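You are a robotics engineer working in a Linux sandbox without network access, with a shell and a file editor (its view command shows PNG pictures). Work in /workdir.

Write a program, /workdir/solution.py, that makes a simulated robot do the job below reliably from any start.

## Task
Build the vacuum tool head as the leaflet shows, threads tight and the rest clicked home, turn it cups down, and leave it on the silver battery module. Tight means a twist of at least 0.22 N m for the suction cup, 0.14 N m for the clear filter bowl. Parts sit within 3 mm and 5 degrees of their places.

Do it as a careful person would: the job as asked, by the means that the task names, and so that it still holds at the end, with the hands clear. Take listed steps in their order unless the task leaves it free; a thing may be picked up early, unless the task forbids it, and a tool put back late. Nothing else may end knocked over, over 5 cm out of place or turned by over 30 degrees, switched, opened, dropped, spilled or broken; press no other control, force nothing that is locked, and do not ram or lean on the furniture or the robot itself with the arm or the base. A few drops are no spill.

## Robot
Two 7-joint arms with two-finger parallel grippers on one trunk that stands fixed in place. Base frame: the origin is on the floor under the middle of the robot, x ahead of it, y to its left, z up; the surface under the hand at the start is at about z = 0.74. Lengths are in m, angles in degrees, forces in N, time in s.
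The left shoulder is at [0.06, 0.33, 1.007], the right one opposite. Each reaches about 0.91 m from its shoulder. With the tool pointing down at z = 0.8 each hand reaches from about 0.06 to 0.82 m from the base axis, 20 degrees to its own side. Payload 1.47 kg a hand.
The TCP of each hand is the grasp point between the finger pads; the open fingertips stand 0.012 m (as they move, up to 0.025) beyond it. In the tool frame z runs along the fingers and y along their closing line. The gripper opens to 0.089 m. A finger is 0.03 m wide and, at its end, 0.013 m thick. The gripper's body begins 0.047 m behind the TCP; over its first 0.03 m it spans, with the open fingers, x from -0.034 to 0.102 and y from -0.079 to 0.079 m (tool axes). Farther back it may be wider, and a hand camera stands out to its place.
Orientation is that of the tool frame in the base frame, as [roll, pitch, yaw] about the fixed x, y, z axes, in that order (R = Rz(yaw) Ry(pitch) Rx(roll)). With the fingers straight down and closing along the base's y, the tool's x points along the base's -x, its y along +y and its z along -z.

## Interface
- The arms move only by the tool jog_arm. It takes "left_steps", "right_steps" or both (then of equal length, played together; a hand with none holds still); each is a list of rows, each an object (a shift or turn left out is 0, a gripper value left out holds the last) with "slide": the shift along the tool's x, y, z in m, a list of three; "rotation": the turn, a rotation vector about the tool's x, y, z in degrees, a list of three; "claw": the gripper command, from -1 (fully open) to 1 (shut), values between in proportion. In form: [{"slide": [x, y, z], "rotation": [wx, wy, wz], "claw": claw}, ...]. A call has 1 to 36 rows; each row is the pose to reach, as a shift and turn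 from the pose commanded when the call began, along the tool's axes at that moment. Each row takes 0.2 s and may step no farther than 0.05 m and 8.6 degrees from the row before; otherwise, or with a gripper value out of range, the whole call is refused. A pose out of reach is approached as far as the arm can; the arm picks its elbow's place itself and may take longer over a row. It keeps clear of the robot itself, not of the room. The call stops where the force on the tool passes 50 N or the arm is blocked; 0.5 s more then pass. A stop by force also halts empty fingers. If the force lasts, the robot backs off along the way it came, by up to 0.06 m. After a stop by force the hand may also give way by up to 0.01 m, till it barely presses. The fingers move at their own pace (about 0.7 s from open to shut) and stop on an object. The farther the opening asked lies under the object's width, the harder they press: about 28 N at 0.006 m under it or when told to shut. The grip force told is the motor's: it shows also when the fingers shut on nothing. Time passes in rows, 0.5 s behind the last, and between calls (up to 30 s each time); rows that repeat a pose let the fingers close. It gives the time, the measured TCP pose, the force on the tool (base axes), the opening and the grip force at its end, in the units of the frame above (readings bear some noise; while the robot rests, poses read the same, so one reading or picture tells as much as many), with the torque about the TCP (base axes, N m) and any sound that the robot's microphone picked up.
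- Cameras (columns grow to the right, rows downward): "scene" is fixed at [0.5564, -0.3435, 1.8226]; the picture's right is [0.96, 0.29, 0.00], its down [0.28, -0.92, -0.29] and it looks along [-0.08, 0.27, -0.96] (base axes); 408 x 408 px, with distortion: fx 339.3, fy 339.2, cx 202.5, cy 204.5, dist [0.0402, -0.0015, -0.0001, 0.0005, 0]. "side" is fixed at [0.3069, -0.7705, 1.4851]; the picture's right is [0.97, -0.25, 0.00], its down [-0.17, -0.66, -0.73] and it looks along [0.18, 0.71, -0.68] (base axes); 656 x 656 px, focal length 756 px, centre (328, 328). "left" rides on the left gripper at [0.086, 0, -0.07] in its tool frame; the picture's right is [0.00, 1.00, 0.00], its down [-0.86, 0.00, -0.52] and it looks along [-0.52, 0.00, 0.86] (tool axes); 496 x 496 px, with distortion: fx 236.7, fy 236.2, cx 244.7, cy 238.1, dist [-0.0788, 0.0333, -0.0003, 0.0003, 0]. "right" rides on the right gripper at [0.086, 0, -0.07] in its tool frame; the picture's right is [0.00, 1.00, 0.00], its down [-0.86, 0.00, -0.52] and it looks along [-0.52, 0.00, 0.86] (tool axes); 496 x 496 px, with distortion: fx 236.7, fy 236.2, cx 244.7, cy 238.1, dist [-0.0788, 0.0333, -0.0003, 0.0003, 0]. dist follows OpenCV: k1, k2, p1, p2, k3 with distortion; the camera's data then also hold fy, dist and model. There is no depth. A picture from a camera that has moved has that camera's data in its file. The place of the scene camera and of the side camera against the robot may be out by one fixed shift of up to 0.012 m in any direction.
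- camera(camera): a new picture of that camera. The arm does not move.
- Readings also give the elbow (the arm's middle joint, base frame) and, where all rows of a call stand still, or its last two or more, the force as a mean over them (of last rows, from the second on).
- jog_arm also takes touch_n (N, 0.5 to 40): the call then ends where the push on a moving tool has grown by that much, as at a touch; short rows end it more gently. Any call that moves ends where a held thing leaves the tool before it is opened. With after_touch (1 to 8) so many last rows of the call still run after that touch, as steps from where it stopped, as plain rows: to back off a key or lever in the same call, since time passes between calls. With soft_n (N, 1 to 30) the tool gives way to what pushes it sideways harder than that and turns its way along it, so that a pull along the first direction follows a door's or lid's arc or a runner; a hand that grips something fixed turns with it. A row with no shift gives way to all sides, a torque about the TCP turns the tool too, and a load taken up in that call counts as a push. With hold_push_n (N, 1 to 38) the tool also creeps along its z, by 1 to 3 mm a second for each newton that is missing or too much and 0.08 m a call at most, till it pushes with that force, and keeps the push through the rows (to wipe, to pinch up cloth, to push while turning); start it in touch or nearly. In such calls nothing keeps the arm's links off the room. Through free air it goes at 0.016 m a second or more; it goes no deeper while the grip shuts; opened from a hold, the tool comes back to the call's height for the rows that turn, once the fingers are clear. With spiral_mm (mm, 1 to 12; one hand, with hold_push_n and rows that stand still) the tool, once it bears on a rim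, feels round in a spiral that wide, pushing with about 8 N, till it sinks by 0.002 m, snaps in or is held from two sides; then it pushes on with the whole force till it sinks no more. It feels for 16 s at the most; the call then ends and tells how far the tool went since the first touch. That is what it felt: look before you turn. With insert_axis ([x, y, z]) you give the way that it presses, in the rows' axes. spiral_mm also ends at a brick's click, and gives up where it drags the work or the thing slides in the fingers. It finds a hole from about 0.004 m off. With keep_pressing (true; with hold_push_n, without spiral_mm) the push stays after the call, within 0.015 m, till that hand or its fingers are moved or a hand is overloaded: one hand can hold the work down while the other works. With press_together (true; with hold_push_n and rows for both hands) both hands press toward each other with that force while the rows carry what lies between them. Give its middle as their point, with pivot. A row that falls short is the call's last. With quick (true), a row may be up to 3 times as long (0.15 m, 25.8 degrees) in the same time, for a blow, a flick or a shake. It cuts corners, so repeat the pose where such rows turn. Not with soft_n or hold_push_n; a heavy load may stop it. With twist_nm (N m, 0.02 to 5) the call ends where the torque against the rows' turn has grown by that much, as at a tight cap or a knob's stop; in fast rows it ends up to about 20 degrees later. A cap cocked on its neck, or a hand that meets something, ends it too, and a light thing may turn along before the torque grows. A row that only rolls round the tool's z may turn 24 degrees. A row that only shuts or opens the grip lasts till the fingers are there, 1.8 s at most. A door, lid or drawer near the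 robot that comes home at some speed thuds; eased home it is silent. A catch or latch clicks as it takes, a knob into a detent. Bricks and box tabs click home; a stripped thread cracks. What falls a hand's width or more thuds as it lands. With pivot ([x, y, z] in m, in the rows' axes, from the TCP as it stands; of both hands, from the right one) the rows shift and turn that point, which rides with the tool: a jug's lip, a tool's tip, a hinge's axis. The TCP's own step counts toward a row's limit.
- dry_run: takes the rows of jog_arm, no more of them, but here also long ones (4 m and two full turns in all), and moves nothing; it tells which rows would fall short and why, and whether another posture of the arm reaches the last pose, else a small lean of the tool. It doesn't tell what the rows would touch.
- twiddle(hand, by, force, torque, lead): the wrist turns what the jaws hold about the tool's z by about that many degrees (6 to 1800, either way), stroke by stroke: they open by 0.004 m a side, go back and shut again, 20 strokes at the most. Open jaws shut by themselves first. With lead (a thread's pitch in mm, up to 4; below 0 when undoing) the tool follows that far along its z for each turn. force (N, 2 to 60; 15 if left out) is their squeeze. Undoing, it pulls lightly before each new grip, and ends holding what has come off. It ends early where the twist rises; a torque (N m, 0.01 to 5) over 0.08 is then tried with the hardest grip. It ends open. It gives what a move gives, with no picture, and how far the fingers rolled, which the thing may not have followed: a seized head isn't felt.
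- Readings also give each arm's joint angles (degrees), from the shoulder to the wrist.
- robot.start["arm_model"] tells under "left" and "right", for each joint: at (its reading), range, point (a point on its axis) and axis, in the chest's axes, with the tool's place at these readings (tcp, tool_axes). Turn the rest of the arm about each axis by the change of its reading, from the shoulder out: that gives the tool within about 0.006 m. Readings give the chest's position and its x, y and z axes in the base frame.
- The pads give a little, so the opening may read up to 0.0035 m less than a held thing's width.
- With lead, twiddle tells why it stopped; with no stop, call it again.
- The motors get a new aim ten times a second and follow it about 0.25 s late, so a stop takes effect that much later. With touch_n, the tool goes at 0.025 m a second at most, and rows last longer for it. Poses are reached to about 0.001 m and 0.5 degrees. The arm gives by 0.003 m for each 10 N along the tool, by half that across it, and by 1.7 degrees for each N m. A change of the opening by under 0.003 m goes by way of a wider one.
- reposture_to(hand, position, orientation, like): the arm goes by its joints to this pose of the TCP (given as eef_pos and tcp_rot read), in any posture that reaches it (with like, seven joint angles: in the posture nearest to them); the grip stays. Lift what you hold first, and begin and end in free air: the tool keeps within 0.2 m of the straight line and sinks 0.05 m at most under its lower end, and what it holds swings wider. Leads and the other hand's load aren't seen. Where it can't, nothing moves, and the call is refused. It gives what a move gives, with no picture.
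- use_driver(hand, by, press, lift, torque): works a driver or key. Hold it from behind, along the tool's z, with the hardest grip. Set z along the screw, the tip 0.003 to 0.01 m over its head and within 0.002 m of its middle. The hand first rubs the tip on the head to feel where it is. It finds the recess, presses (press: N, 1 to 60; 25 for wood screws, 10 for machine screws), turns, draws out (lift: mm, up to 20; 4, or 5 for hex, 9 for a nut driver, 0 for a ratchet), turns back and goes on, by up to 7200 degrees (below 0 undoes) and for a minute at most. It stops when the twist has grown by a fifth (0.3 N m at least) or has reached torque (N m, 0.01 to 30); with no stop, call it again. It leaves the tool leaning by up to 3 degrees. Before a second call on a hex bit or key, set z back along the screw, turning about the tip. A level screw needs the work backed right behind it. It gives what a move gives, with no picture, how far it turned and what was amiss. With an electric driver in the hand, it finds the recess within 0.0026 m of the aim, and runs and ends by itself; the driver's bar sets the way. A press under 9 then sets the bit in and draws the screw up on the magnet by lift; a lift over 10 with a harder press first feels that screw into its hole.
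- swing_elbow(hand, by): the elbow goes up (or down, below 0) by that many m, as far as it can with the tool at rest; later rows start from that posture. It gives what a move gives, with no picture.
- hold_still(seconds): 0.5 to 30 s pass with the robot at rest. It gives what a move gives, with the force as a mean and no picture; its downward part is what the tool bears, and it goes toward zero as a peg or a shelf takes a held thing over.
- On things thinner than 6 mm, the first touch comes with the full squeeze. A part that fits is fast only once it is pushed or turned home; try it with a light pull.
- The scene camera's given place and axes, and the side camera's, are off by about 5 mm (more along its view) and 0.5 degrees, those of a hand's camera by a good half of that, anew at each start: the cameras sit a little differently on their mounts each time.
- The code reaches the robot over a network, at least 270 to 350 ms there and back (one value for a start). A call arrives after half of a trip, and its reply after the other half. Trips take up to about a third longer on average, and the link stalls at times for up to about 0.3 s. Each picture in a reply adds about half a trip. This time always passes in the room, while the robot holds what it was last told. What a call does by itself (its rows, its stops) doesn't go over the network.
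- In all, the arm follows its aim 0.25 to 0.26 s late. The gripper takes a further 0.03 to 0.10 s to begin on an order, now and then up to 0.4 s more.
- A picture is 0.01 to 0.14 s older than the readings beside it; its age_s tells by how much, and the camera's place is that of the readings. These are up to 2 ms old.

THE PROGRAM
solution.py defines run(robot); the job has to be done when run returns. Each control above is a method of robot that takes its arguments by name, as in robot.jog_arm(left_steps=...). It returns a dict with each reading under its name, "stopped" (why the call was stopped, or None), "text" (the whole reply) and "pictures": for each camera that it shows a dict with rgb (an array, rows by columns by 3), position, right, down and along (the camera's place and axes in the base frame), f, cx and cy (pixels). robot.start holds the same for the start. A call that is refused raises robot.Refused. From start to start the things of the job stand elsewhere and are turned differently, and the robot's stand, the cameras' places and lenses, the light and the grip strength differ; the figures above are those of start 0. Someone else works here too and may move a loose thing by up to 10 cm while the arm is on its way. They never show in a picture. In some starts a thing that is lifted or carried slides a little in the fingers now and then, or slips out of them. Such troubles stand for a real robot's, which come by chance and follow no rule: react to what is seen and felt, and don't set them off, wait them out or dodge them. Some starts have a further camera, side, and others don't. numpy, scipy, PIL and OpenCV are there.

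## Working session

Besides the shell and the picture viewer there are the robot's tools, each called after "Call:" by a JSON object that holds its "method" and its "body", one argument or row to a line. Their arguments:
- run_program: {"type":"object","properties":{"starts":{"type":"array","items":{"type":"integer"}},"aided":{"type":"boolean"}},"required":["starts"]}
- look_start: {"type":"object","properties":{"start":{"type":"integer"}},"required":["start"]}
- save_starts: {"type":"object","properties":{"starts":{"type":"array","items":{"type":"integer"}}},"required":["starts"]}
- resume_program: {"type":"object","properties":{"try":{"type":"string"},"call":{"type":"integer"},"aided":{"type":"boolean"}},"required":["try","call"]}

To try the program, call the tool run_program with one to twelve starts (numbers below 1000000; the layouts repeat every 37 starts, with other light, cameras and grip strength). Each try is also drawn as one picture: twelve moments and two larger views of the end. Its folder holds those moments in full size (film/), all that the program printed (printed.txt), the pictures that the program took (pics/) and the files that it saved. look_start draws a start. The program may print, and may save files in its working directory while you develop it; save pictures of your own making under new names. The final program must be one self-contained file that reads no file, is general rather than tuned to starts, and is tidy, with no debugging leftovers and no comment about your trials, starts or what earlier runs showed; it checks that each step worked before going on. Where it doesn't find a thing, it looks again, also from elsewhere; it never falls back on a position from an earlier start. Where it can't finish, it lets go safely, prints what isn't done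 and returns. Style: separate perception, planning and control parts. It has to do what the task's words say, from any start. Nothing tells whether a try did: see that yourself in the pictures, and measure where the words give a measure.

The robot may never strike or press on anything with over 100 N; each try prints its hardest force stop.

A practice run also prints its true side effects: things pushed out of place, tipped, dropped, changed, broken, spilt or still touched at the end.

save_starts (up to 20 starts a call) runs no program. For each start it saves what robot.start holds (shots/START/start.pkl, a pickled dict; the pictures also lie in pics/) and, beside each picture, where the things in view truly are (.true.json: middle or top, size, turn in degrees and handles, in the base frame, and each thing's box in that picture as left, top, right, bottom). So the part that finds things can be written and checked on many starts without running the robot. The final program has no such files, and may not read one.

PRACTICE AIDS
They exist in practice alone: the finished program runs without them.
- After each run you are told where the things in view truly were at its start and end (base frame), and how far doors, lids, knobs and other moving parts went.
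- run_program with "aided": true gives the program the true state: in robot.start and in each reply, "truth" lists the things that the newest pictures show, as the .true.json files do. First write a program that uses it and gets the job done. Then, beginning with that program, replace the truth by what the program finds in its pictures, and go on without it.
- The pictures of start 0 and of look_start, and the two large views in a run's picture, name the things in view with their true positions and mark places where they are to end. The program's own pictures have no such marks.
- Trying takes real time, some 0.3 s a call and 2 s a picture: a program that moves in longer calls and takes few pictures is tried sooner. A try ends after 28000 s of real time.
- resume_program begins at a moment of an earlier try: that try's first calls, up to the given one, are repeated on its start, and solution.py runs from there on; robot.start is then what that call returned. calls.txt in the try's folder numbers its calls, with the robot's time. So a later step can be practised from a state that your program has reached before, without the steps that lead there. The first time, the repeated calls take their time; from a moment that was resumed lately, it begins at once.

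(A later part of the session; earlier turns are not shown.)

Call:
{"method": "run_program", "body": {
  "starts": [13,17,33,1,3,4,7,8,12],
  "aided": true
}}

```text
start 13: the program ran to its end; ended at 714 s after 308 calls; force stops 0; side effects: none; picture: runs/021_start13/film.png
truly, at the start (base frame, m): silver battery module top [0.46, -0.3, 0.837], turned -90.0 degrees; tool head frame middle [0.386, -0.004, 0.778], turned 100.0 degrees; red spacer middle [0.647, 0.196, 0.76], turned 120.0 degrees; red spacer middle [0.349, 0.283, 0.76], turned -10.0 degrees; red spacer middle [0.565, 0.084, 0.76], turned -18.0 degrees; red spacer middle [0.364, 0.33, 0.76], turned -79.0 degrees; white filter middle [0.447, 0.219, 0.752], turned 111.0 degrees; suction cup middle [0.526, 0.283, 0.758], turned 131.0 degrees; suction cup middle [0.39, 0.187, 0.758], turned 48.0 degrees; suction cup middle [0.667, 0.04, 0.758], turned -173.0 degrees; suction cup middle [0.514, 0.062, 0.758], turned 93.0 degrees; clear filter bowl middle [0.611, 0.387, 0.759], turned 95.0 degrees; yellow ejector middle [0.468, 0.148, 0.757], turned 72.0 degrees; black silencer middle [0.517, 0.114, 0.752], turned 145.0 degrees; orange tipped sensor middle [0.575, -0.04, 0.758], turned -162.0 degrees; orange tipped sensor middle [0.307, 0.148, 0.758], turned -19.0 degrees
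truly, at the end (base frame, m): silver battery module top [0.46, -0.3, 0.837], turned -90.0 degrees; tool head frame middle [0.387, -0.017, 0.778], turned 97.0 degrees; red spacer middle [0.363, -0.101, 0.787], turned 77.0 degrees; red spacer middle [0.411, 0.068, 0.787], turned -107.0 degrees; red spacer middle [0.43, -0.093, 0.787], turned -61.0 degrees; red spacer middle [0.343, 0.06, 0.787], turned -121.0 degrees; white filter middle [0.39, -0.042, 0.786], turned 75.0 degrees; suction cup middle [0.343, 0.061, 0.829], turned 91.0 degrees; suction cup middle [0.43, -0.094, 0.829], turned 26.0 degrees; suction cup middle [0.411, 0.069, 0.829], turned -164.0 degrees; suction cup middle [0.363, -0.102, 0.829], turned 68.0 degrees; clear filter bowl middle [0.39, -0.042, 0.786], turned -163.0 degrees; yellow ejector middle [0.382, 0.019, 0.785], turned 103.0 degrees; black silencer middle [0.382, 0.019, 0.805], turned 167.0 degrees; orange tipped sensor middle [0.349, -0.012, 0.785], turned -127.0 degrees; orange tipped sensor middle [0.422, -0.003, 0.785], turned -27.0 degrees
cpu 59

start 17: the program ran to its end; ended at 925 s after 364 calls; force stops 0; side effects: none; picture: runs/021_start17/film.png
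truly, at the start (base frame, m): silver battery module top [0.61, -0.4, 0.837], turned -90.0 degrees; tool head frame middle [0.52, -0.109, 0.778], turned -100.0 degrees; red spacer middle [0.679, 0.182, 0.76], turned -11.0 degrees; red spacer middle [0.64, -0.018, 0.76], turned 75.0 degrees; red spacer middle [0.557, 0.115, 0.76], turned 161.0 degrees; red spacer middle [0.708, 0.0, 0.76], turned 38.0 degrees; white filter middle [0.479, 0.18, 0.752], turned -57.0 degrees; suction cup middle [0.746, 0.221, 0.758], turned -146.0 degrees; suction cup middle [0.834, 0.084, 0.758], turned -138.0 degrees; suction cup middle [0.678, -0.138, 0.758], turned 77.0 degrees; suction cup middle [0.752, -0.087, 0.758], turned 74.0 degrees; clear filter bowl middle [0.563, 0.164, 0.759], turned 16.0 degrees; yellow ejector middle [0.698, 0.13, 0.757], turned 143.0 degrees; black silencer middle [0.444, 0.038, 0.752], turned 37.0 degrees; orange tipped sensor middle [0.631, 0.131, 0.758], turned -2.0 degrees; orange tipped sensor middle [0.551, 0.035, 0.758], turned 18.0 degrees
truly, at the end (base frame, m): silver battery module top [0.61, -0.4, 0.837], turned -90.0 degrees; tool head frame middle [0.525, -0.103, 0.778], turned -112.0 degrees; red spacer middle [0.462, -0.165, 0.787], turned -96.0 degrees; red spacer middle [0.525, -0.015, 0.787], turned 61.0 degrees; red spacer middle [0.587, -0.041, 0.787], turned 140.0 degrees; red spacer middle [0.526, -0.191, 0.787], turned -17.0 degrees; white filter middle [0.534, -0.079, 0.786], turned -90.0 degrees; suction cup middle [0.587, -0.04, 0.829], turned -170.0 degrees; suction cup middle [0.525, -0.192, 0.829], turned 151.0 degrees; suction cup middle [0.524, -0.014, 0.829], turned 88.0 degrees; suction cup middle [0.462,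 -0.166, 0.829], turned 120.0 degrees; clear filter bowl middle [0.535, -0.079, 0.786], turned 177.0 degrees; yellow ejector middle [0.511, -0.136, 0.785], turned 147.0 degrees; black silencer middle [0.511, -0.136, 0.805], turned -1.0 degrees; orange tipped sensor middle [0.556, -0.125, 0.785], turned -13.0 degrees; orange tipped sensor middle [0.487, -0.097, 0.785], turned -16.0 degrees
cpu 63

start 33: the program crashed; ended at 200 s after 64 calls; force stops 0; side effects: none; picture: runs/021_start33/film.png
truly, at the start (base frame, m): silver battery module top [0.61, -0.2, 0.837], turned -90.0 degrees; tool head frame middle [0.558, 0.14, 0.778], turned -98.0 degrees; red spacer middle [0.525, 0.338, 0.76], turned -149.0 degrees; red spacer middle [0.483, 0.308, 0.76], turned -162.0 degrees; red spacer middle [0.621, -0.005, 0.76], turned -118.0 degrees; red spacer middle [0.696, 0.117, 0.76], turned -42.0 degrees; white filter middle [0.457, 0.06, 0.752], turned 111.0 degrees; suction cup middle [0.63, 0.336, 0.758], turned 152.0 degrees; suction cup middle [0.699, 0.02, 0.758], turned 78.0 degrees; suction cup middle [0.828, 0.089, 0.758], turned -97.0 degrees; suction cup middle [0.473, 0.45, 0.758], turned 0.0 degrees; clear filter bowl middle [0.606, 0.467, 0.759], turned 168.0 degrees; yellow ejector middle [0.736, -0.057, 0.757], turned 70.0 degrees; black silencer middle [0.56, 0.444, 0.752], turned 78.0 degrees; orange tipped sensor middle [0.699, 0.19, 0.758], turned -2.0 degrees; orange tipped sensor middle [0.836, 0.164, 0.758], turned 174.0 degrees
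truly, at the end (base frame, m): silver battery module top [0.61, -0.2, 0.837], turned -90.0 degrees; tool head frame middle [0.558, 0.14, 0.778], turned -98.0 degrees; red spacer middle [0.525, 0.338, 0.76], turned -149.0 degrees; red spacer middle [0.483, 0.308, 0.76], turned -162.0 degrees; red spacer middle [0.621, -0.005, 0.76], turned -118.0 degrees; red spacer middle [0.696, 0.117, 0.76], turned -42.0 degrees; white filter middle [0.457, 0.06, 0.752], turned 111.0 degrees; suction cup middle [0.63, 0.336, 0.758], turned 152.0 degrees; suction cup middle [0.699, 0.02, 0.758], turned 78.0 degrees; suction cup middle [0.828, 0.089, 0.758], turned -97.0 degrees; suction cup middle [0.473, 0.45, 0.758], turned 0.0 degrees; clear filter bowl middle [0.606, 0.467, 0.759], turned 168.0 degrees; yellow ejector middle [0.736, -0.057, 0.757], turned 70.0 degrees; black silencer middle [0.56, 0.444, 0.752], turned 78.0 degrees; orange tipped sensor middle [0.699, 0.19, 0.758], turned -2.0 degrees; orange tipped sensor middle [0.836, 0.164, 0.758], turned 174.0 degrees
Trying again, as no white filter can be reached.
Trying again, as no white filter can be reached.
Trying again, as no white filter can be reached.
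cpu 102
Traceback (most recent call last):
  File "solution.py", line 1623, in attempt
    return step(*arguments)
  File "solution.py", line 1468, in fit_part
    self.fetch(seat)
    ~~~~~~~~~~^^^^^^
  File "solution.py", line 1368, in fetch
    raise Setback(f"no {kind.name} can be reached")
<run_path>.Setback: no white filter can be reached

The above exception was the direct cause of the following exception:

Traceback (most recent call last):
  File "solution.py", line 1732, in run
    try: _main(p)
         ~~~~~^^^
  File "solution.py", line 1695, in experiment
    j.attempt(j.fit_part,seat)
    ~~~~~~~~~^^^^^^^^^^^^^^^^^
  File "solution.py", line 1626, in attempt
    raise Trouble(str(setback)) from setback
<run_path>.Trouble: no white filter can be reached

start 1: the program ran to its end; ended at 387 s after 173 calls; force stops 0; side effects: none; picture: runs/021_start1/film.png
truly, at the start (base frame, m): silver battery module top [0.56, -0.3, 0.837], turned -90.0 degrees; tool head frame middle [0.473, -0.018, 0.778], turned -93.0 degrees; red spacer middle [0.537, 0.36, 0.76], turned 23.0 degrees; red spacer middle [0.798, 0.248, 0.76], turned -50.0 degrees; red spacer middle [0.45, 0.122, 0.76], turned -67.0 degrees; red spacer middle [0.585, 0.345, 0.76], turned 25.0 degrees; white filter middle [0.512, 0.139, 0.752], turned -66.0 degrees; suction cup middle [0.466, 0.286, 0.758], turned 87.0 degrees; suction cup middle [0.541, 0.422, 0.758], turned 122.0 degrees; suction cup middle [0.655, -0.021, 0.758], turned 98.0 degrees; suction cup middle [0.642, 0.273, 0.758], turned 12.0 degrees; clear filter bowl middle [0.449, 0.224, 0.759], turned -47.0 degrees; yellow ejector middle [0.735, 0.266, 0.757], turned -70.0 degrees; black silencer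 middle [0.571, -0.066, 0.752], turned -12.0 degrees; orange tipped sensor middle [0.826, 0.292, 0.758], turned 45.0 degrees; orange tipped sensor middle [0.617, 0.211, 0.758], turned -55.0 degrees
truly, at the end (base frame, m): silver battery module top [0.56, -0.3, 0.837], turned -90.0 degrees; tool head frame middle [0.473, -0.018, 0.778], turned -93.0 degrees; red spacer middle [0.537, 0.36, 0.76], turned 23.0 degrees; red spacer middle [0.798, 0.247, 0.76], turned -52.0 degrees; red spacer middle [0.45, 0.122, 0.76], turned -67.0 degrees; red spacer middle [0.413, 0.053, 0.75], turned 173.0 degrees; white filter middle [0.524, 0.329, 0.749], turned -178.0 degrees; suction cup middle [0.466, 0.286, 0.758], turned 87.0 degrees; suction cup middle [0.541, 0.422, 0.758], turned 122.0 degrees; suction cup middle [0.742, -0.033, 0.757], turned -149.0 degrees; suction cup middle [0.642, 0.273, 0.758], turned 12.0 degrees; clear filter bowl middle [0.632, -0.028, 0.756], turned 52.0 degrees; yellow ejector middle [0.846, 0.264, 0.749], turned 39.0 degrees; black silencer middle [0.532, -0.007, 0.749], turned 0.0 degrees; orange tipped sensor middle [0.826, 0.292, 0.758], turned 45.0 degrees; orange tipped sensor middle [0.692, 0.246, 0.748], turned -95.0 degrees
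cpu 34

start 3: the program ran to its end; ended at 365 s after 170 calls; force stops 0; side effects: th bowl on the floor; picture: runs/021_start3/film.png
truly, at the start (base frame, m): silver battery module top [0.61, -0.3, 0.837], turned -90.0 degrees; tool head frame middle [0.528, 0.001, 0.778], turned -97.0 degrees; red spacer middle [0.634, 0.195, 0.76], turned -26.0 degrees; red spacer middle [0.585, 0.236, 0.76], turned -173.0 degrees; red spacer middle [0.516, 0.259, 0.76], turned -106.0 degrees; red spacer middle [0.536, 0.211, 0.76], turned -30.0 degrees; white filter middle [0.461, 0.358, 0.752], turned -116.0 degrees; suction cup middle [0.492, 0.151, 0.758], turned -93.0 degrees; suction cup middle [0.676, 0.281, 0.758], turned -143.0 degrees; suction cup middle [0.699, -0.045, 0.758], turned -34.0 degrees; suction cup middle [0.634, 0.119, 0.758], turned 23.0 degrees; clear filter bowl middle [0.744, 0.051, 0.759], turned 6.0 degrees; yellow ejector middle [0.431, 0.022, 0.757], turned -57.0 degrees; black silencer middle [0.584, 0.186, 0.752], turned -44.0 degrees; orange tipped sensor middle [0.765, 0.154, 0.758], turned -177.0 degrees; orange tipped sensor middle [0.679, -0.109, 0.758], turned -87.0 degrees
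truly, at the end (base frame, m): silver battery module top [0.61, -0.3, 0.837], turned -90.0 degrees; tool head frame middle [0.528, 0.001, 0.778], turned -97.0 degrees; red spacer middle [0.686, 0.333, 0.75], turned 115.0 degrees; red spacer middle [0.585, 0.236, 0.76], turned -173.0 degrees; red spacer middle [0.516, 0.259, 0.76], turned -106.0 degrees; red spacer middle [0.536, 0.211, 0.76], turned -30.0 degrees; white filter middle [0.579, 0.317, 0.752], turned -108.0 degrees; suction cup middle [0.492, 0.151, 0.758], turned -93.0 degrees; suction cup middle [0.466, 0.459, 0.757], turned -135.0 degrees; suction cup middle [0.699, -0.045, 0.758], turned -34.0 degrees; suction cup middle [0.609, 0.003, 0.758], turned 149.0 degrees; clear filter bowl middle [0.533, 0.255, 0.016], turned -150.0 degrees; yellow ejector middle [0.584, -0.029, 0.759], turned 57.0 degrees; black silencer middle [0.584, 0.186, 0.752], turned -44.0 degrees; orange tipped sensor middle [0.59, 0.153, 0.748], turned 30.0 degrees; orange tipped sensor middle [0.679, -0.109, 0.758], turned -87.0 degrees
cpu 34

start 4: the program ran to its end; ended at 395 s after 186 calls; force stops 0; side effects: none; picture: runs/021_start4/film.png
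truly, at the start (base frame, m): silver battery module top [0.51, -0.25, 0.837], turned -90.0 degrees; tool head frame middle [0.404, 0.043, 0.778], turned -84.0 degrees; red spacer middle [0.572, 0.397, 0.76], turned 152.0 degrees; red spacer middle [0.384, 0.176, 0.76], turned 84.0 degrees; red spacer middle [0.373, 0.329, 0.76], turned -130.0 degrees; red spacer middle [0.637, 0.156, 0.76], turned 17.0 degrees; white filter middle [0.478, 0.34, 0.752], turned -6.0 degrees; suction cup middle [0.609, 0.32, 0.758], turned 173.0 degrees; suction cup middle [0.461, 0.211, 0.758], turned -30.0 degrees; suction cup middle [0.538, 0.019, 0.758], turned 67.0 degrees; suction cup middle [0.655, 0.011, 0.758], turned -83.0 degrees; clear filter bowl middle [0.427, 0.346, 0.759], turned 110.0 degrees; yellow ejector middle [0.713, 0.061, 0.757], turned 118.0 degrees; black silencer middle [0.712, 0.205, 0.752], turned -68.0 degrees; orange tipped sensor middle [0.377, 0.224, 0.758], turned -158.0 degrees; orange tipped sensor middle [0.536, 0.081, 0.758], turned 109.0 degrees
truly, at the end (base frame, m): silver battery module top [0.51, -0.25, 0.837], turned -90.0 degrees; tool head frame middle [0.404, 0.043, 0.778], turned -84.0 degrees; red spacer middle [0.572, 0.397, 0.76], turned 152.0 degrees; red spacer middle [0.384, 0.176, 0.76], turned 84.0 degrees; red spacer middle [0.373, 0.329, 0.76], turned -130.0 degrees; red spacer middle [0.77, 0.297, 0.75], turned 147.0 degrees; white filter middle [0.498, 0.418, 0.752], turned -52.0 degrees; suction cup middle [0.609, 0.32, 0.758], turned 173.0 degrees; suction cup middle [0.527, 0.205, 0.758], turned 24.0 degrees; suction cup middle [0.391, 0.1, 0.784], turned 20.0 degrees; suction cup middle [0.655, 0.011, 0.758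], turned -83.0 degrees; clear filter bowl middle [0.423, 0.311, 0.759], turned -76.0 degrees; yellow ejector middle [0.57, 0.093, 0.749], turned 169.0 degrees; black silencer middle [0.374, -0.012, 0.776], turned -26.0 degrees; orange tipped sensor middle [0.403, 0.391, 0.748], turned -62.0 degrees; orange tipped sensor middle [0.536, 0.081, 0.758], turned 109.0 degrees
cpu 34

start 7: the program ran to its end; ended at 426 s after 190 calls; force stops 0; side effects: none; picture: runs/021_start7/film.png
truly, at the start (base frame, m): silver battery module top [0.46, -0.3, 0.837], turned -90.0 degrees; tool head frame middle [0.434, 0.048, 0.778], turned -83.0 degrees; red spacer middle [0.424, 0.231, 0.76], turned 17.0 degrees; red spacer middle [0.544, 0.417, 0.76], turned 78.0 degrees; red spacer middle [0.515, 0.181, 0.76], turned -91.0 degrees; red spacer middle [0.561, -0.044, 0.76], turned -4.0 degrees; white filter middle [0.689, -0.119, 0.752], turned -31.0 degrees; suction cup middle [0.556, 0.088, 0.758], turned -76.0 degrees; suction cup middle [0.461, 0.379, 0.758], turned 78.0 degrees; suction cup middle [0.336, 0.314, 0.758], turned 132.0 degrees; suction cup middle [0.486, 0.244, 0.758], turned -14.0 degrees; clear filter bowl middle [0.631, 0.197, 0.759], turned -28.0 degrees; yellow ejector middle [0.406, 0.282, 0.757], turned -48.0 degrees; black silencer middle [0.489, -0.095, 0.752], turned 137.0 degrees; orange tipped sensor middle [0.419, 0.182, 0.758], turned 161.0 degrees; orange tipped sensor middle [0.321, 0.099, 0.758], turned 113.0 degrees
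truly, at the end (base frame, m): silver battery module top [0.46, -0.3, 0.837], turned -90.0 degrees; tool head frame middle [0.435, 0.048, 0.778], turned -83.0 degrees; red spacer middle [0.385, 0.338, 0.75], turned 71.0 degrees; red spacer middle [0.544, 0.417, 0.76], turned 78.0 degrees; red spacer middle [0.515, 0.181, 0.76], turned -90.0 degrees; red spacer middle [0.561, -0.044, 0.76], turned -4.0 degrees; white filter middle [0.71, -0.131, 0.749], turned 138.0 degrees; suction cup middle [0.556, 0.088, 0.758], turned -76.0 degrees; suction cup middle [0.392, 0.475, 0.757], turned 100.0 degrees; suction cup middle [0.336, 0.314, 0.758], turned 132.0 degrees; suction cup middle [0.301, 0.098, 0.757], turned -51.0 degrees; clear filter bowl middle [0.194, 0.061, 0.062], turned -39.0 degrees; yellow ejector middle [0.533, 0.186, 0.757], turned 31.0 degrees; black silencer middle [0.47, -0.015, 0.779], turned 16.0 degrees; orange tipped sensor middle [0.419, 0.182, 0.758], turned 161.0 degrees; orange tipped sensor middle [0.545, 0.159, 0.748], turned -175.0 degrees
cpu 37

start 8: the program ran to its end; ended at 391 s after 180 calls; force stops 0; side effects: none; picture: runs/021_start8/film.png
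truly, at the start (base frame, m): silver battery module top [0.51, -0.2, 0.837], turned -90.0 degrees; tool head frame middle [0.453, 0.155, 0.778], turned 95.0 degrees; red spacer middle [0.562, 0.115, 0.76], turned -32.0 degrees; red spacer middle [0.621, 0.423, 0.76], turned 111.0 degrees; red spacer middle [0.438, -0.007, 0.76], turned -97.0 degrees; red spacer middle [0.422, 0.291, 0.76], turned 70.0 degrees; white filter middle [0.549, 0.221, 0.752], turned 134.0 degrees; suction cup middle [0.729, 0.096, 0.758], turned -167.0 degrees; suction cup middle [0.498, 0.351, 0.758], turned -8.0 degrees; suction cup middle [0.613, 0.34, 0.758], turned 129.0 degrees; suction cup middle [0.466, 0.442, 0.758], turned -111.0 degrees; clear filter bowl middle [0.649, 0.239, 0.759], turned -61.0 degrees; yellow ejector middle [0.365, 0.027, 0.757], turned 114.0 degrees; black silencer middle [0.604, 0.187, 0.752], turned 18.0 degrees; orange tipped sensor middle [0.59, 0.022, 0.758], turned -64.0 degrees; orange tipped sensor middle [0.702, 0.031, 0.758], turned 1.0 degrees
truly, at the end (base frame, m): silver battery module top [0.51, -0.2, 0.837], turned -90.0 degrees; tool head frame middle [0.453, 0.155, 0.778], turned 95.0 degrees; red spacer middle [0.604, 0.123, 0.75], turned -77.0 degrees; red spacer middle [0.687, 0.501, 0.75], turned 90.0 degrees; red spacer middle [0.438, -0.007, 0.76], turned -97.0 degrees; red spacer middle [0.422, 0.291, 0.76], turned 70.0 degrees; white filter middle [0.436, 0.142, 0.779], turned 48.0 degrees; suction cup middle [0.729, 0.096, 0.758], turned -167.0 degrees; suction cup middle [0.596, 0.247, 0.758], turned -31.0 degrees; suction cup middle [0.561, 0.417, 0.757], turned 132.0 degrees; suction cup middle [0.466, 0.442, 0.758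], turned -111.0 degrees; clear filter bowl middle [0.644, 0.271, 0.759], turned -95.0 degrees; yellow ejector middle [0.341, -0.064, 0.757], turned 126.0 degrees; black silencer middle [0.743, 0.287, 0.749], turned 115.0 degrees; orange tipped sensor middle [0.549, 0.063, 0.748], turned -35.0 degrees; orange tipped sensor middle [0.702, 0.031, 0.758], turned 1.0 degrees
cpu 35

start 12: the program ran to its end; ended at 370 s after 171 calls; force stops 0; side effects: th silencer on the floor; picture: runs/021_start12/film.png
truly, at the start (base frame, m): silver battery module top [0.56, -0.25, 0.837], turned -90.0 degrees; tool head frame middle [0.469, 0.034, 0.778], turned -88.0 degrees; red spacer middle [0.462, 0.328, 0.76], turned 27.0 degrees; red spacer middle [0.583, 0.085, 0.76], turned -133.0 degrees; red spacer middle [0.426, 0.399, 0.76], turned 70.0 degrees; red spacer middle [0.526, 0.212, 0.76], turned -116.0 degrees; white filter middle [0.788, 0.263, 0.752], turned -26.0 degrees; suction cup middle [0.621, 0.256, 0.758], turned 113.0 degrees; suction cup middle [0.388, 0.183, 0.758], turned 158.0 degrees; suction cup middle [0.645, 0.151, 0.758], turned -4.0 degrees; suction cup middle [0.715, 0.211, 0.758], turned 81.0 degrees; clear filter bowl middle [0.516, 0.3, 0.759], turned 53.0 degrees; yellow ejector middle [0.731, -0.081, 0.757], turned 19.0 degrees; black silencer middle [0.553, 0.127, 0.752], turned 74.0 degrees; orange tipped sensor middle [0.577, -0.047, 0.758], turned -78.0 degrees; orange tipped sensor middle [0.577, 0.016, 0.758], turned -132.0 degrees
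truly, at the end (base frame, m): silver battery module top [0.56, -0.25, 0.837], turned -90.0 degrees; tool head frame middle [0.469, 0.034, 0.778], turned -88.0 degrees; red spacer middle [0.461, 0.328, 0.76], turned 26.0 degrees; red spacer middle [0.583, 0.085, 0.76], turned -133.0 degrees; red spacer middle [0.426, 0.399, 0.76], turned 70.0 degrees; red spacer middle [0.389, 0.099, 0.75], turned -149.0 degrees; white filter middle [0.564, 0.3, 0.749], turned -85.0 degrees; suction cup middle [0.496, 0.334, 0.757], turned -19.0 degrees; suction cup middle [0.723, 0.229, 0.757], turned -66.0 degrees; suction cup middle [0.645, 0.151, 0.758], turned -4.0 degrees; suction cup middle [0.73, 0.19, 0.757], turned 63.0 degrees; clear filter bowl middle [0.516, 0.298, 0.759], turned 53.0 degrees; yellow ejector middle [0.447, -0.006, 0.776], turned -98.0 degrees; black silencer middle [0.648, 0.439, 0.009], turned 120.0 degrees; orange tipped sensor middle [0.577, -0.047, 0.758], turned -78.0 degrees; orange tipped sensor middle [0.641, 0.024, 0.748], turned -34.0 degrees
cpu 34
```

```bash
cd /workdir && wc -l src/*.py && ls
```

```text
  196 src/a_geometry.py
  111 src/b_models.py
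  463 src/c_perception.py
  166 src/d_planning.py
  217 src/e_control.py
  495 src/f_job.py
 1648 total
__pycache__
_dev.py
_e.py
build.sh
colstat.py
core.py
dev_util.py
devtail.py
ds.py
e1.py
e2.py
e3.py
e4.py
e5.py
e6.py
e7.py
e8.py
e9.py
exp_head.py
fitgeo.py
fitparts.py
geo.py
lib0.py
mk.sh
pics
prof.py
replay.py
runs
shots
solution.py
src
start0
t_hover.py
t_hover2.py
t_lab.py
t_pics.py
t_plan.py
t_rep.py
t_survey.py
v
x.npy
```

```bash
cd /workdir && cat src/a_geometry.py src/b_models.py
```

```text
"""Builds the vacuum tool head from its loose parts and sets it, cups down, on the battery module.

Sections: geometry, what the things look like, perception, planning, control, and the job itself.
Lengths are in metres and angles in degrees; model dimensions are written in millimetres.
"""
from dataclasses import dataclass, field
from itertools import product

import cv2
import numpy as np
from scipy.spatial.transform import Rotation

MM = 1e-3
BENCH_Z = 0.74
UP = np.array([0.0, 0.0, 1.0])


class Setback(Exception):
    """A step did not work out; it can be tried again after a new look."""


class Trouble(Exception):
    """The job cannot go on."""


# ======================================================================================
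# Geometry
# ======================================================================================

def turn(axis, degrees):
    return Rotation.from_euler(axis, degrees, degrees=True).as_matrix()


def heading(vector):
    return float(np.degrees(np.arctan2(vector[1], vector[0])))


def wrap(degrees):
    return (degrees + 180.0) % 360.0 - 180.0


def unit(vectors):
    return vectors / (np.linalg.norm(vectors, axis=-1, keepdims=True) + 1e-12)


def apart(a, b):
    """Horizontal distance between two points."""
    return float(np.hypot(a[0] - b[0], a[1] - b[1]))


class Pose:
    """A rigid placement: position p and rotation matrix R."""

    def __init__(self, p=(0, 0, 0), R=None):
        self.p = np.array(p, float)
        self.R = np.eye(3) if R is None else np.array(R, float)

    def __matmul__(self, other):
        return Pose(self.R @ other.p + self.p, self.R @ other.R)

    def __call__(self, points):
        return np.asarray(points, float) @ self.R.T + self.p

    def inverse(self):
        return Pose(-self.R.T @ self.p, self.R.T)

    def shifted(self, offset):
        return Pose(self.p + offset, self.R)

    def varied(self, change):
        """This pose shifted by change[:3] and turned about its origin by the vector change[3:] (rad)."""
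        return Pose(self.p + change[:3], Rotation.from_rotvec(change[3:]).as_matrix() @ self.R)

    def change_to(self, other):
        return np.r_[other.p - self.p, Rotation.from_matrix(other.R @ self.R.T).as_rotvec()]

    @property
    def yaw(self):
        return heading(self.R[:, 0])


def tool_pose(position, yaw, tilt=0.0):
    """Fingers down, hand camera toward yaw; a tilt swings the fingers toward the camera's side."""
    return Pose(position, turn("z", yaw) @ turn("y", -tilt) @ np.diag([1.0, -1.0, -1.0]))


class Round:
    """A cylinder or cone with its axis along z. Dimensions in millimetres."""

    def __init__(self, z0, z1, r0, r1=None, at=(0, 0), colours=(), rims=(0, 1)):
        self.z0, self.z1, self.r0 = z0 * MM, z1 * MM, r0 * MM
        self.r1 = self.r0 if r1 is None else r1 * MM
        self.centre = np.array(at, float) * MM
        self.colours, self.rims = colours, rims
        self.slope = (self.r1 - self.r0) / (self.z1 - self.z0)

    def surface(self, angle, share):
        z = share * (self.z1 - self.z0)
        radius = self.r0 + self.slope * z
        return np.c_[self.centre[0] + radius * np.cos(angle), self.centre[1] + radius * np.sin(angle), self.z0 + z]

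    def corners(self):
        angle = np.tile(np.linspace(0, 2 * np.pi, 20, endpoint=False), 2)
        return self.surface(angle, np.repeat([0.0, 1.0], 20))

    def edges(self, eye, step):
        """Points on the rims and on the outline seen from eye, with the edge's direction at each."""
        points, ways = [np.zeros((0, 3))], [np.zeros((0, 3))]
        for end in self.rims:
            angle = np.linspace(0, 2 * np.pi, max(8, int(2 * np.pi * self.r1 / step)), endpoint=False)
            points.append(self.surface(angle, np.full(len(angle), float(end))))
            ways.append(np.c_[-np.sin(angle), np.cos(angle), 0 * angle])
        toward = eye[:2] - self.centre
        cosine = (self.r0 + self.slope * (eye[2] - self.z0)) / (np.hypot(*toward) + 1e-9)
        if abs(cosine) < 1:
            count = max(1, int((self.z1 - self.z0) / step))
            angle = np.radians(heading(toward)) + np.repeat([-1, 1], count) * np.arccos(cosine)
            points.append(self.surface(angle, np.tile((np.arange(count) + 0.5) / count, 2)))
            ways.append(unit(np.c_[self.slope * np.cos(angle), self.slope * np.sin(angle), np.ones(2 * count)]))
        return np.concatenate(points), np.concatenate(ways)

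    def hides(self, eye, points, margin):
        """Which sight lines from the points to the eye cross this solid, grown by the margin."""
        sight = eye - points
        rise = np.where(np.abs(sight[:, 2]) < 1e-9, 1e-9, sight[:, 2])
        ends = np.sort([(self.z0 - margin - points[:, 2]) / rise, (self.z1 + margin - points[:, 2]) / rise], axis=0)
        first, last = np.maximum(ends[0], 0), np.minimum(ends[1], 1)
        radius = self.r0 + margin + self.slope * (points[:, 2] - self.z0)
        offset = points[:, :2] - self.centre
        a = (sight[:, :2] ** 2).sum(1) - (self.slope * rise) ** 2
        b = (offset * sight[:, :2]).sum(1) - radius * self.slope * rise
        c = (offset ** 2).sum(1) - radius ** 2
        t = np.stack([first, last, np.clip(-b / np.where(a == 0, 1e-12, a), first, last)])
        return (first < last) & ((a * t * t + 2 * b * t + c).min(0) < 0)

    def distance(self, points):
        radial = np.linalg.norm(points[:, :2] - self.centre, axis=1) - max(self.r0, self.r1)
        axial = np.maximum(self.z0 - points[:, 2], points[:, 2] - self.z1)
        return signed_length(np.c_[radial, axial])


class Block:
    """A box along the axes. Dimensions in millimetres; if outlined, its top's edges are used in fits."""

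    def __init__(self, low, high, outlined=False):
        self.low, self.high = np.minimum(low, high) * MM, np.maximum(low, high) * MM
        self.outlined, self.colours = outlined, ()

    def corners(self):
        return self.filled(np.inf)

    def filled(self, step):
        axes = [np.linspace(a, b, 2 + int((b - a) / step)) for a, b in zip(self.low, self.high)]
        return np.stack(np.meshgrid(*axes), -1).reshape(-1, 3)

    def edges(self, eye, step):
        points, ways = [np.zeros((0, 3))], [np.zeros((0, 3))]
        for axis in (0, 1) if self.outlined else ():
            along = np.arange(self.low[axis] + step, self.high[axis], 1.5 * step)
            for side in (self.low, self.high):
                line = np.tile([side[0], side[1], self.high[2]], (len(along), 1))
                line[:, axis] = along
                points.append(line)
                ways.append(np.tile(np.eye(3)[axis], (len(along), 1)))
        return np.concatenate(points), np.concatenate(ways)

    def hides(self, eye, points, margin):
        sight = eye - points
        sight = np.where(np.abs(sight) < 1e-9, 1e-9, sight)
        a, b = (self.low - margin - points) / sight, (self.high + margin - points) / sight
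        return np.maximum(np.minimum(a, b).max(1), 0) < np.minimum(np.maximum(a, b).min(1), 1)

    def distance(self, points):
        return signed_length(np.maximum(self.low - points, points - self.high))


def signed_length(excess):
    return np.linalg.norm(np.maximum(excess, 0), axis=1) + np.minimum(excess.max(1), 0)


@dataclass
class Body:
    """Solids at a pose."""
    solids: list
    pose: Pose

    def hides(self, eye, points, margin):
        back = self.pose.inverse()
        eye, points = back(eye), back(points)
        return np.any([solid.hides(eye, points, margin) for solid in self.solids], axis=0)

    def distance(self, points):
        points = self.pose.inverse()(points)
        return np.min([solid.distance(points) for solid in self.solids], axis=0)


# ======================================================================================
# What the things look like
# ======================================================================================

OTHER, BENCH, BLACK, GREY, WHITE, RED, ORANGE, YELLOW, BLUE, UNSEEN = range(10)


@dataclass(eq=False)
class Kind:
    """A kind of part, standing on z = 0 the way it goes onto the turned-over frame."""
    name: str
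    colour: int         # the colour that it is found by
    solids: list
    height: float
    width: float        # where the fingers hold it
    grip: float         # height of the fingertips over its foot when it is held
    clicks: bool = False
    torque: float = 0   # the least twist of a tight thread; 0 if it is not screwed
    pitch: float = 0

    @property
    def radius(self):
        return max(max(solid.r0, solid.r1) for solid in self.solids)


def bore(z, radius):
    """The mouth of a bore in an end face."""
    return Round(z - 0.01, z + 0.01, radius, rims=(1,))


FILTER = Kind("white filter", WHITE, [Round(0, 23.3, 9.2, colours=(WHITE, GREY)), bore(0, 4.4), bore(23.3, 4.4)],
              0.024, 0.018, 0.006)
BOWL = Kind("clear filter bowl", BLUE,
            [Round(0, 8, 16.8, colours=(BLUE,)), Round(8, 36.6, 16.3, colours=(BLUE,), rims=(1,))],
            0.038, 0.032, 0.014, torque=0.14, pitch=1.5 * MM)
EJECTOR = Kind("yellow ejector", YELLOW,
               [Round(0, 24.6, 9.5, colours=(YELLOW,)), Round(24.6, 34.2, 3.7)], 0.035, 0.019, 0.008, clicks=True)
SILENCER = Kind("black silencer", BLACK, [Round(0, 22.3, 8.85, colours=(BLACK,))], 0.024, 0.018, 0.006, clicks=True)
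SENSOR = Kind("orange tipped sensor", ORANGE,
              [Round(0, 22.2, 7.8, rims=(0,)), Round(22.2, 34.9, 7.8, colours=(ORANGE,))],
              0.036, 0.016, 0.016, clicks=True)
SPACER = Kind("red spacer", RED, [Round(0, 39.6, 9.8, colours=(RED,)), bore(0, 5.2), bore(39.6, 5.2)],
              0.040, 0.020, 0.016)
CUP = Kind("suction cup", BLACK,
           [Round(0, 13, 12.1, rims=(0,)), Round(13, 18, 13.7, 18.2, colours=(BLACK,), rims=(1,)),
            Round(18, 23.3, 18.2, 16.8, colours=(BLACK,), rims=()),
            Round(23.3, 35.6, 16.8, 20, colours=(BLACK,), rims=(1,))],
           0.036, 0.040, 0.014, torque=0.22, pitch=1.25 * MM)
KINDS = (CUP, BOWL, SPACER, EJECTOR, SENSOR, FILTER, SILENCER)
FLANGE = Kind("tool head", ORANGE, [Round(0, 20, 22)], 0.02, 0.044, 0.004)

# The frame lies turned over: z = 0 is the bench and x runs from the filter's end to the ejector's.
PLATE_TOP = 27
HEAD_HEIGHT = 0.103
STUDS = [(x, y) for x in (-82, 82) for y in (-34, 34)]
RINGS = [(9, -37), (9, 37)]
FRAME = ([Block((-99.5, -48.4, 20), (99.5, 48.4, 26.4), outlined=True), Block((-68, -45, 0), (68, 45, 20)),
          Round(26.4, 32.1, 11.3, at=(-26, 0)), Round(32.1, 46.5, 3.7, at=(-26, 0)), Round(26.4, 37.8, 4.8, at=(36, 0))]
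         + [Round(26.4, 37, 11.3, at=at) for at in RINGS] + [Round(26.4, 74.6, 3.8, at=at) for at in STUDS])

MODULE_HEIGHT = 0.097
MODULE = [Block((-125, -75, 0), (125, 75, 97), outlined=True), Block((-140, -75, 0), (140, 75, 94)),
          Block((-158, -92, 0), (158, 92, 30))]


@dataclass(eq=False)
class Seat:
    """A place on the frame. Heights of the part's foot, in millimetres: mouth is where it meets what
    it goes onto, home is where it ends, and a screwed part first comes to rest higher by its thread."""
    kind: Kind
    at: tuple
    mouth: float
    home: float
    thread: float = 0
    height: float = None    # where its part is now; None while the seat is empty
    tight: bool = False

    def point(self, height):
        return np.array([*self.at, height]) * MM


def leaflet_seats():
    """The seats in the leaflet's order."""
    return ([Seat(FILTER, (-26, 0), 48, 34), Seat(BOWL, (-26, 0), 58, PLATE_TOP, thread=4.6),
             Seat(EJECTOR, (36, 0), 39, PLATE_TOP), Seat(SILENCER, (36, 0), 62, 53)]
            + [Seat(SENSOR, at, 38, PLATE_TOP) for at in RINGS] + [Seat(SPACER, at, 76, PLATE_TOP) for at in STUDS]
            + [Seat(CUP, at, 76, 67, thread=5) for at in STUDS])


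FULL_OPENING = 0.089
FINGER_HALF_WIDTH = 0.015


def fingertip(opening):
    """How far the fingertips stand beyond the TCP; they swing on links 55 mm long."""
    return 0.025 - 0.055 + np.sqrt(0.055 ** 2 - (opening / 2 - 0.0085) ** 2)


def gripper_solids(opening):
    """Fingers and links, then palm, wrist and camera, in the tool frame."""
    gap, tip = opening / 2 / MM, fingertip(opening) / MM
    solids = []
    for side in (-1, 1):
        solids += [Block((-15.5, side * gap, tip - 42), (15.5, side * (gap + 13), tip)),
                   Block((-15.5, side * gap, -50), (15.5, side * (gap + 27), tip - 36))]
    span = max(gap + 35, 58)
    return solids + [Block((-20, -span, -90), (20, span, -47)), Block((-36, -48, -170), (36, 48, -47)),
                     Block((-78, -25, -170), (-36, 25, -100)), Block((64, -24, -100), (110, 24, -47)),
                     Block((-48, -48, -300), (48, 48, -170))]
```

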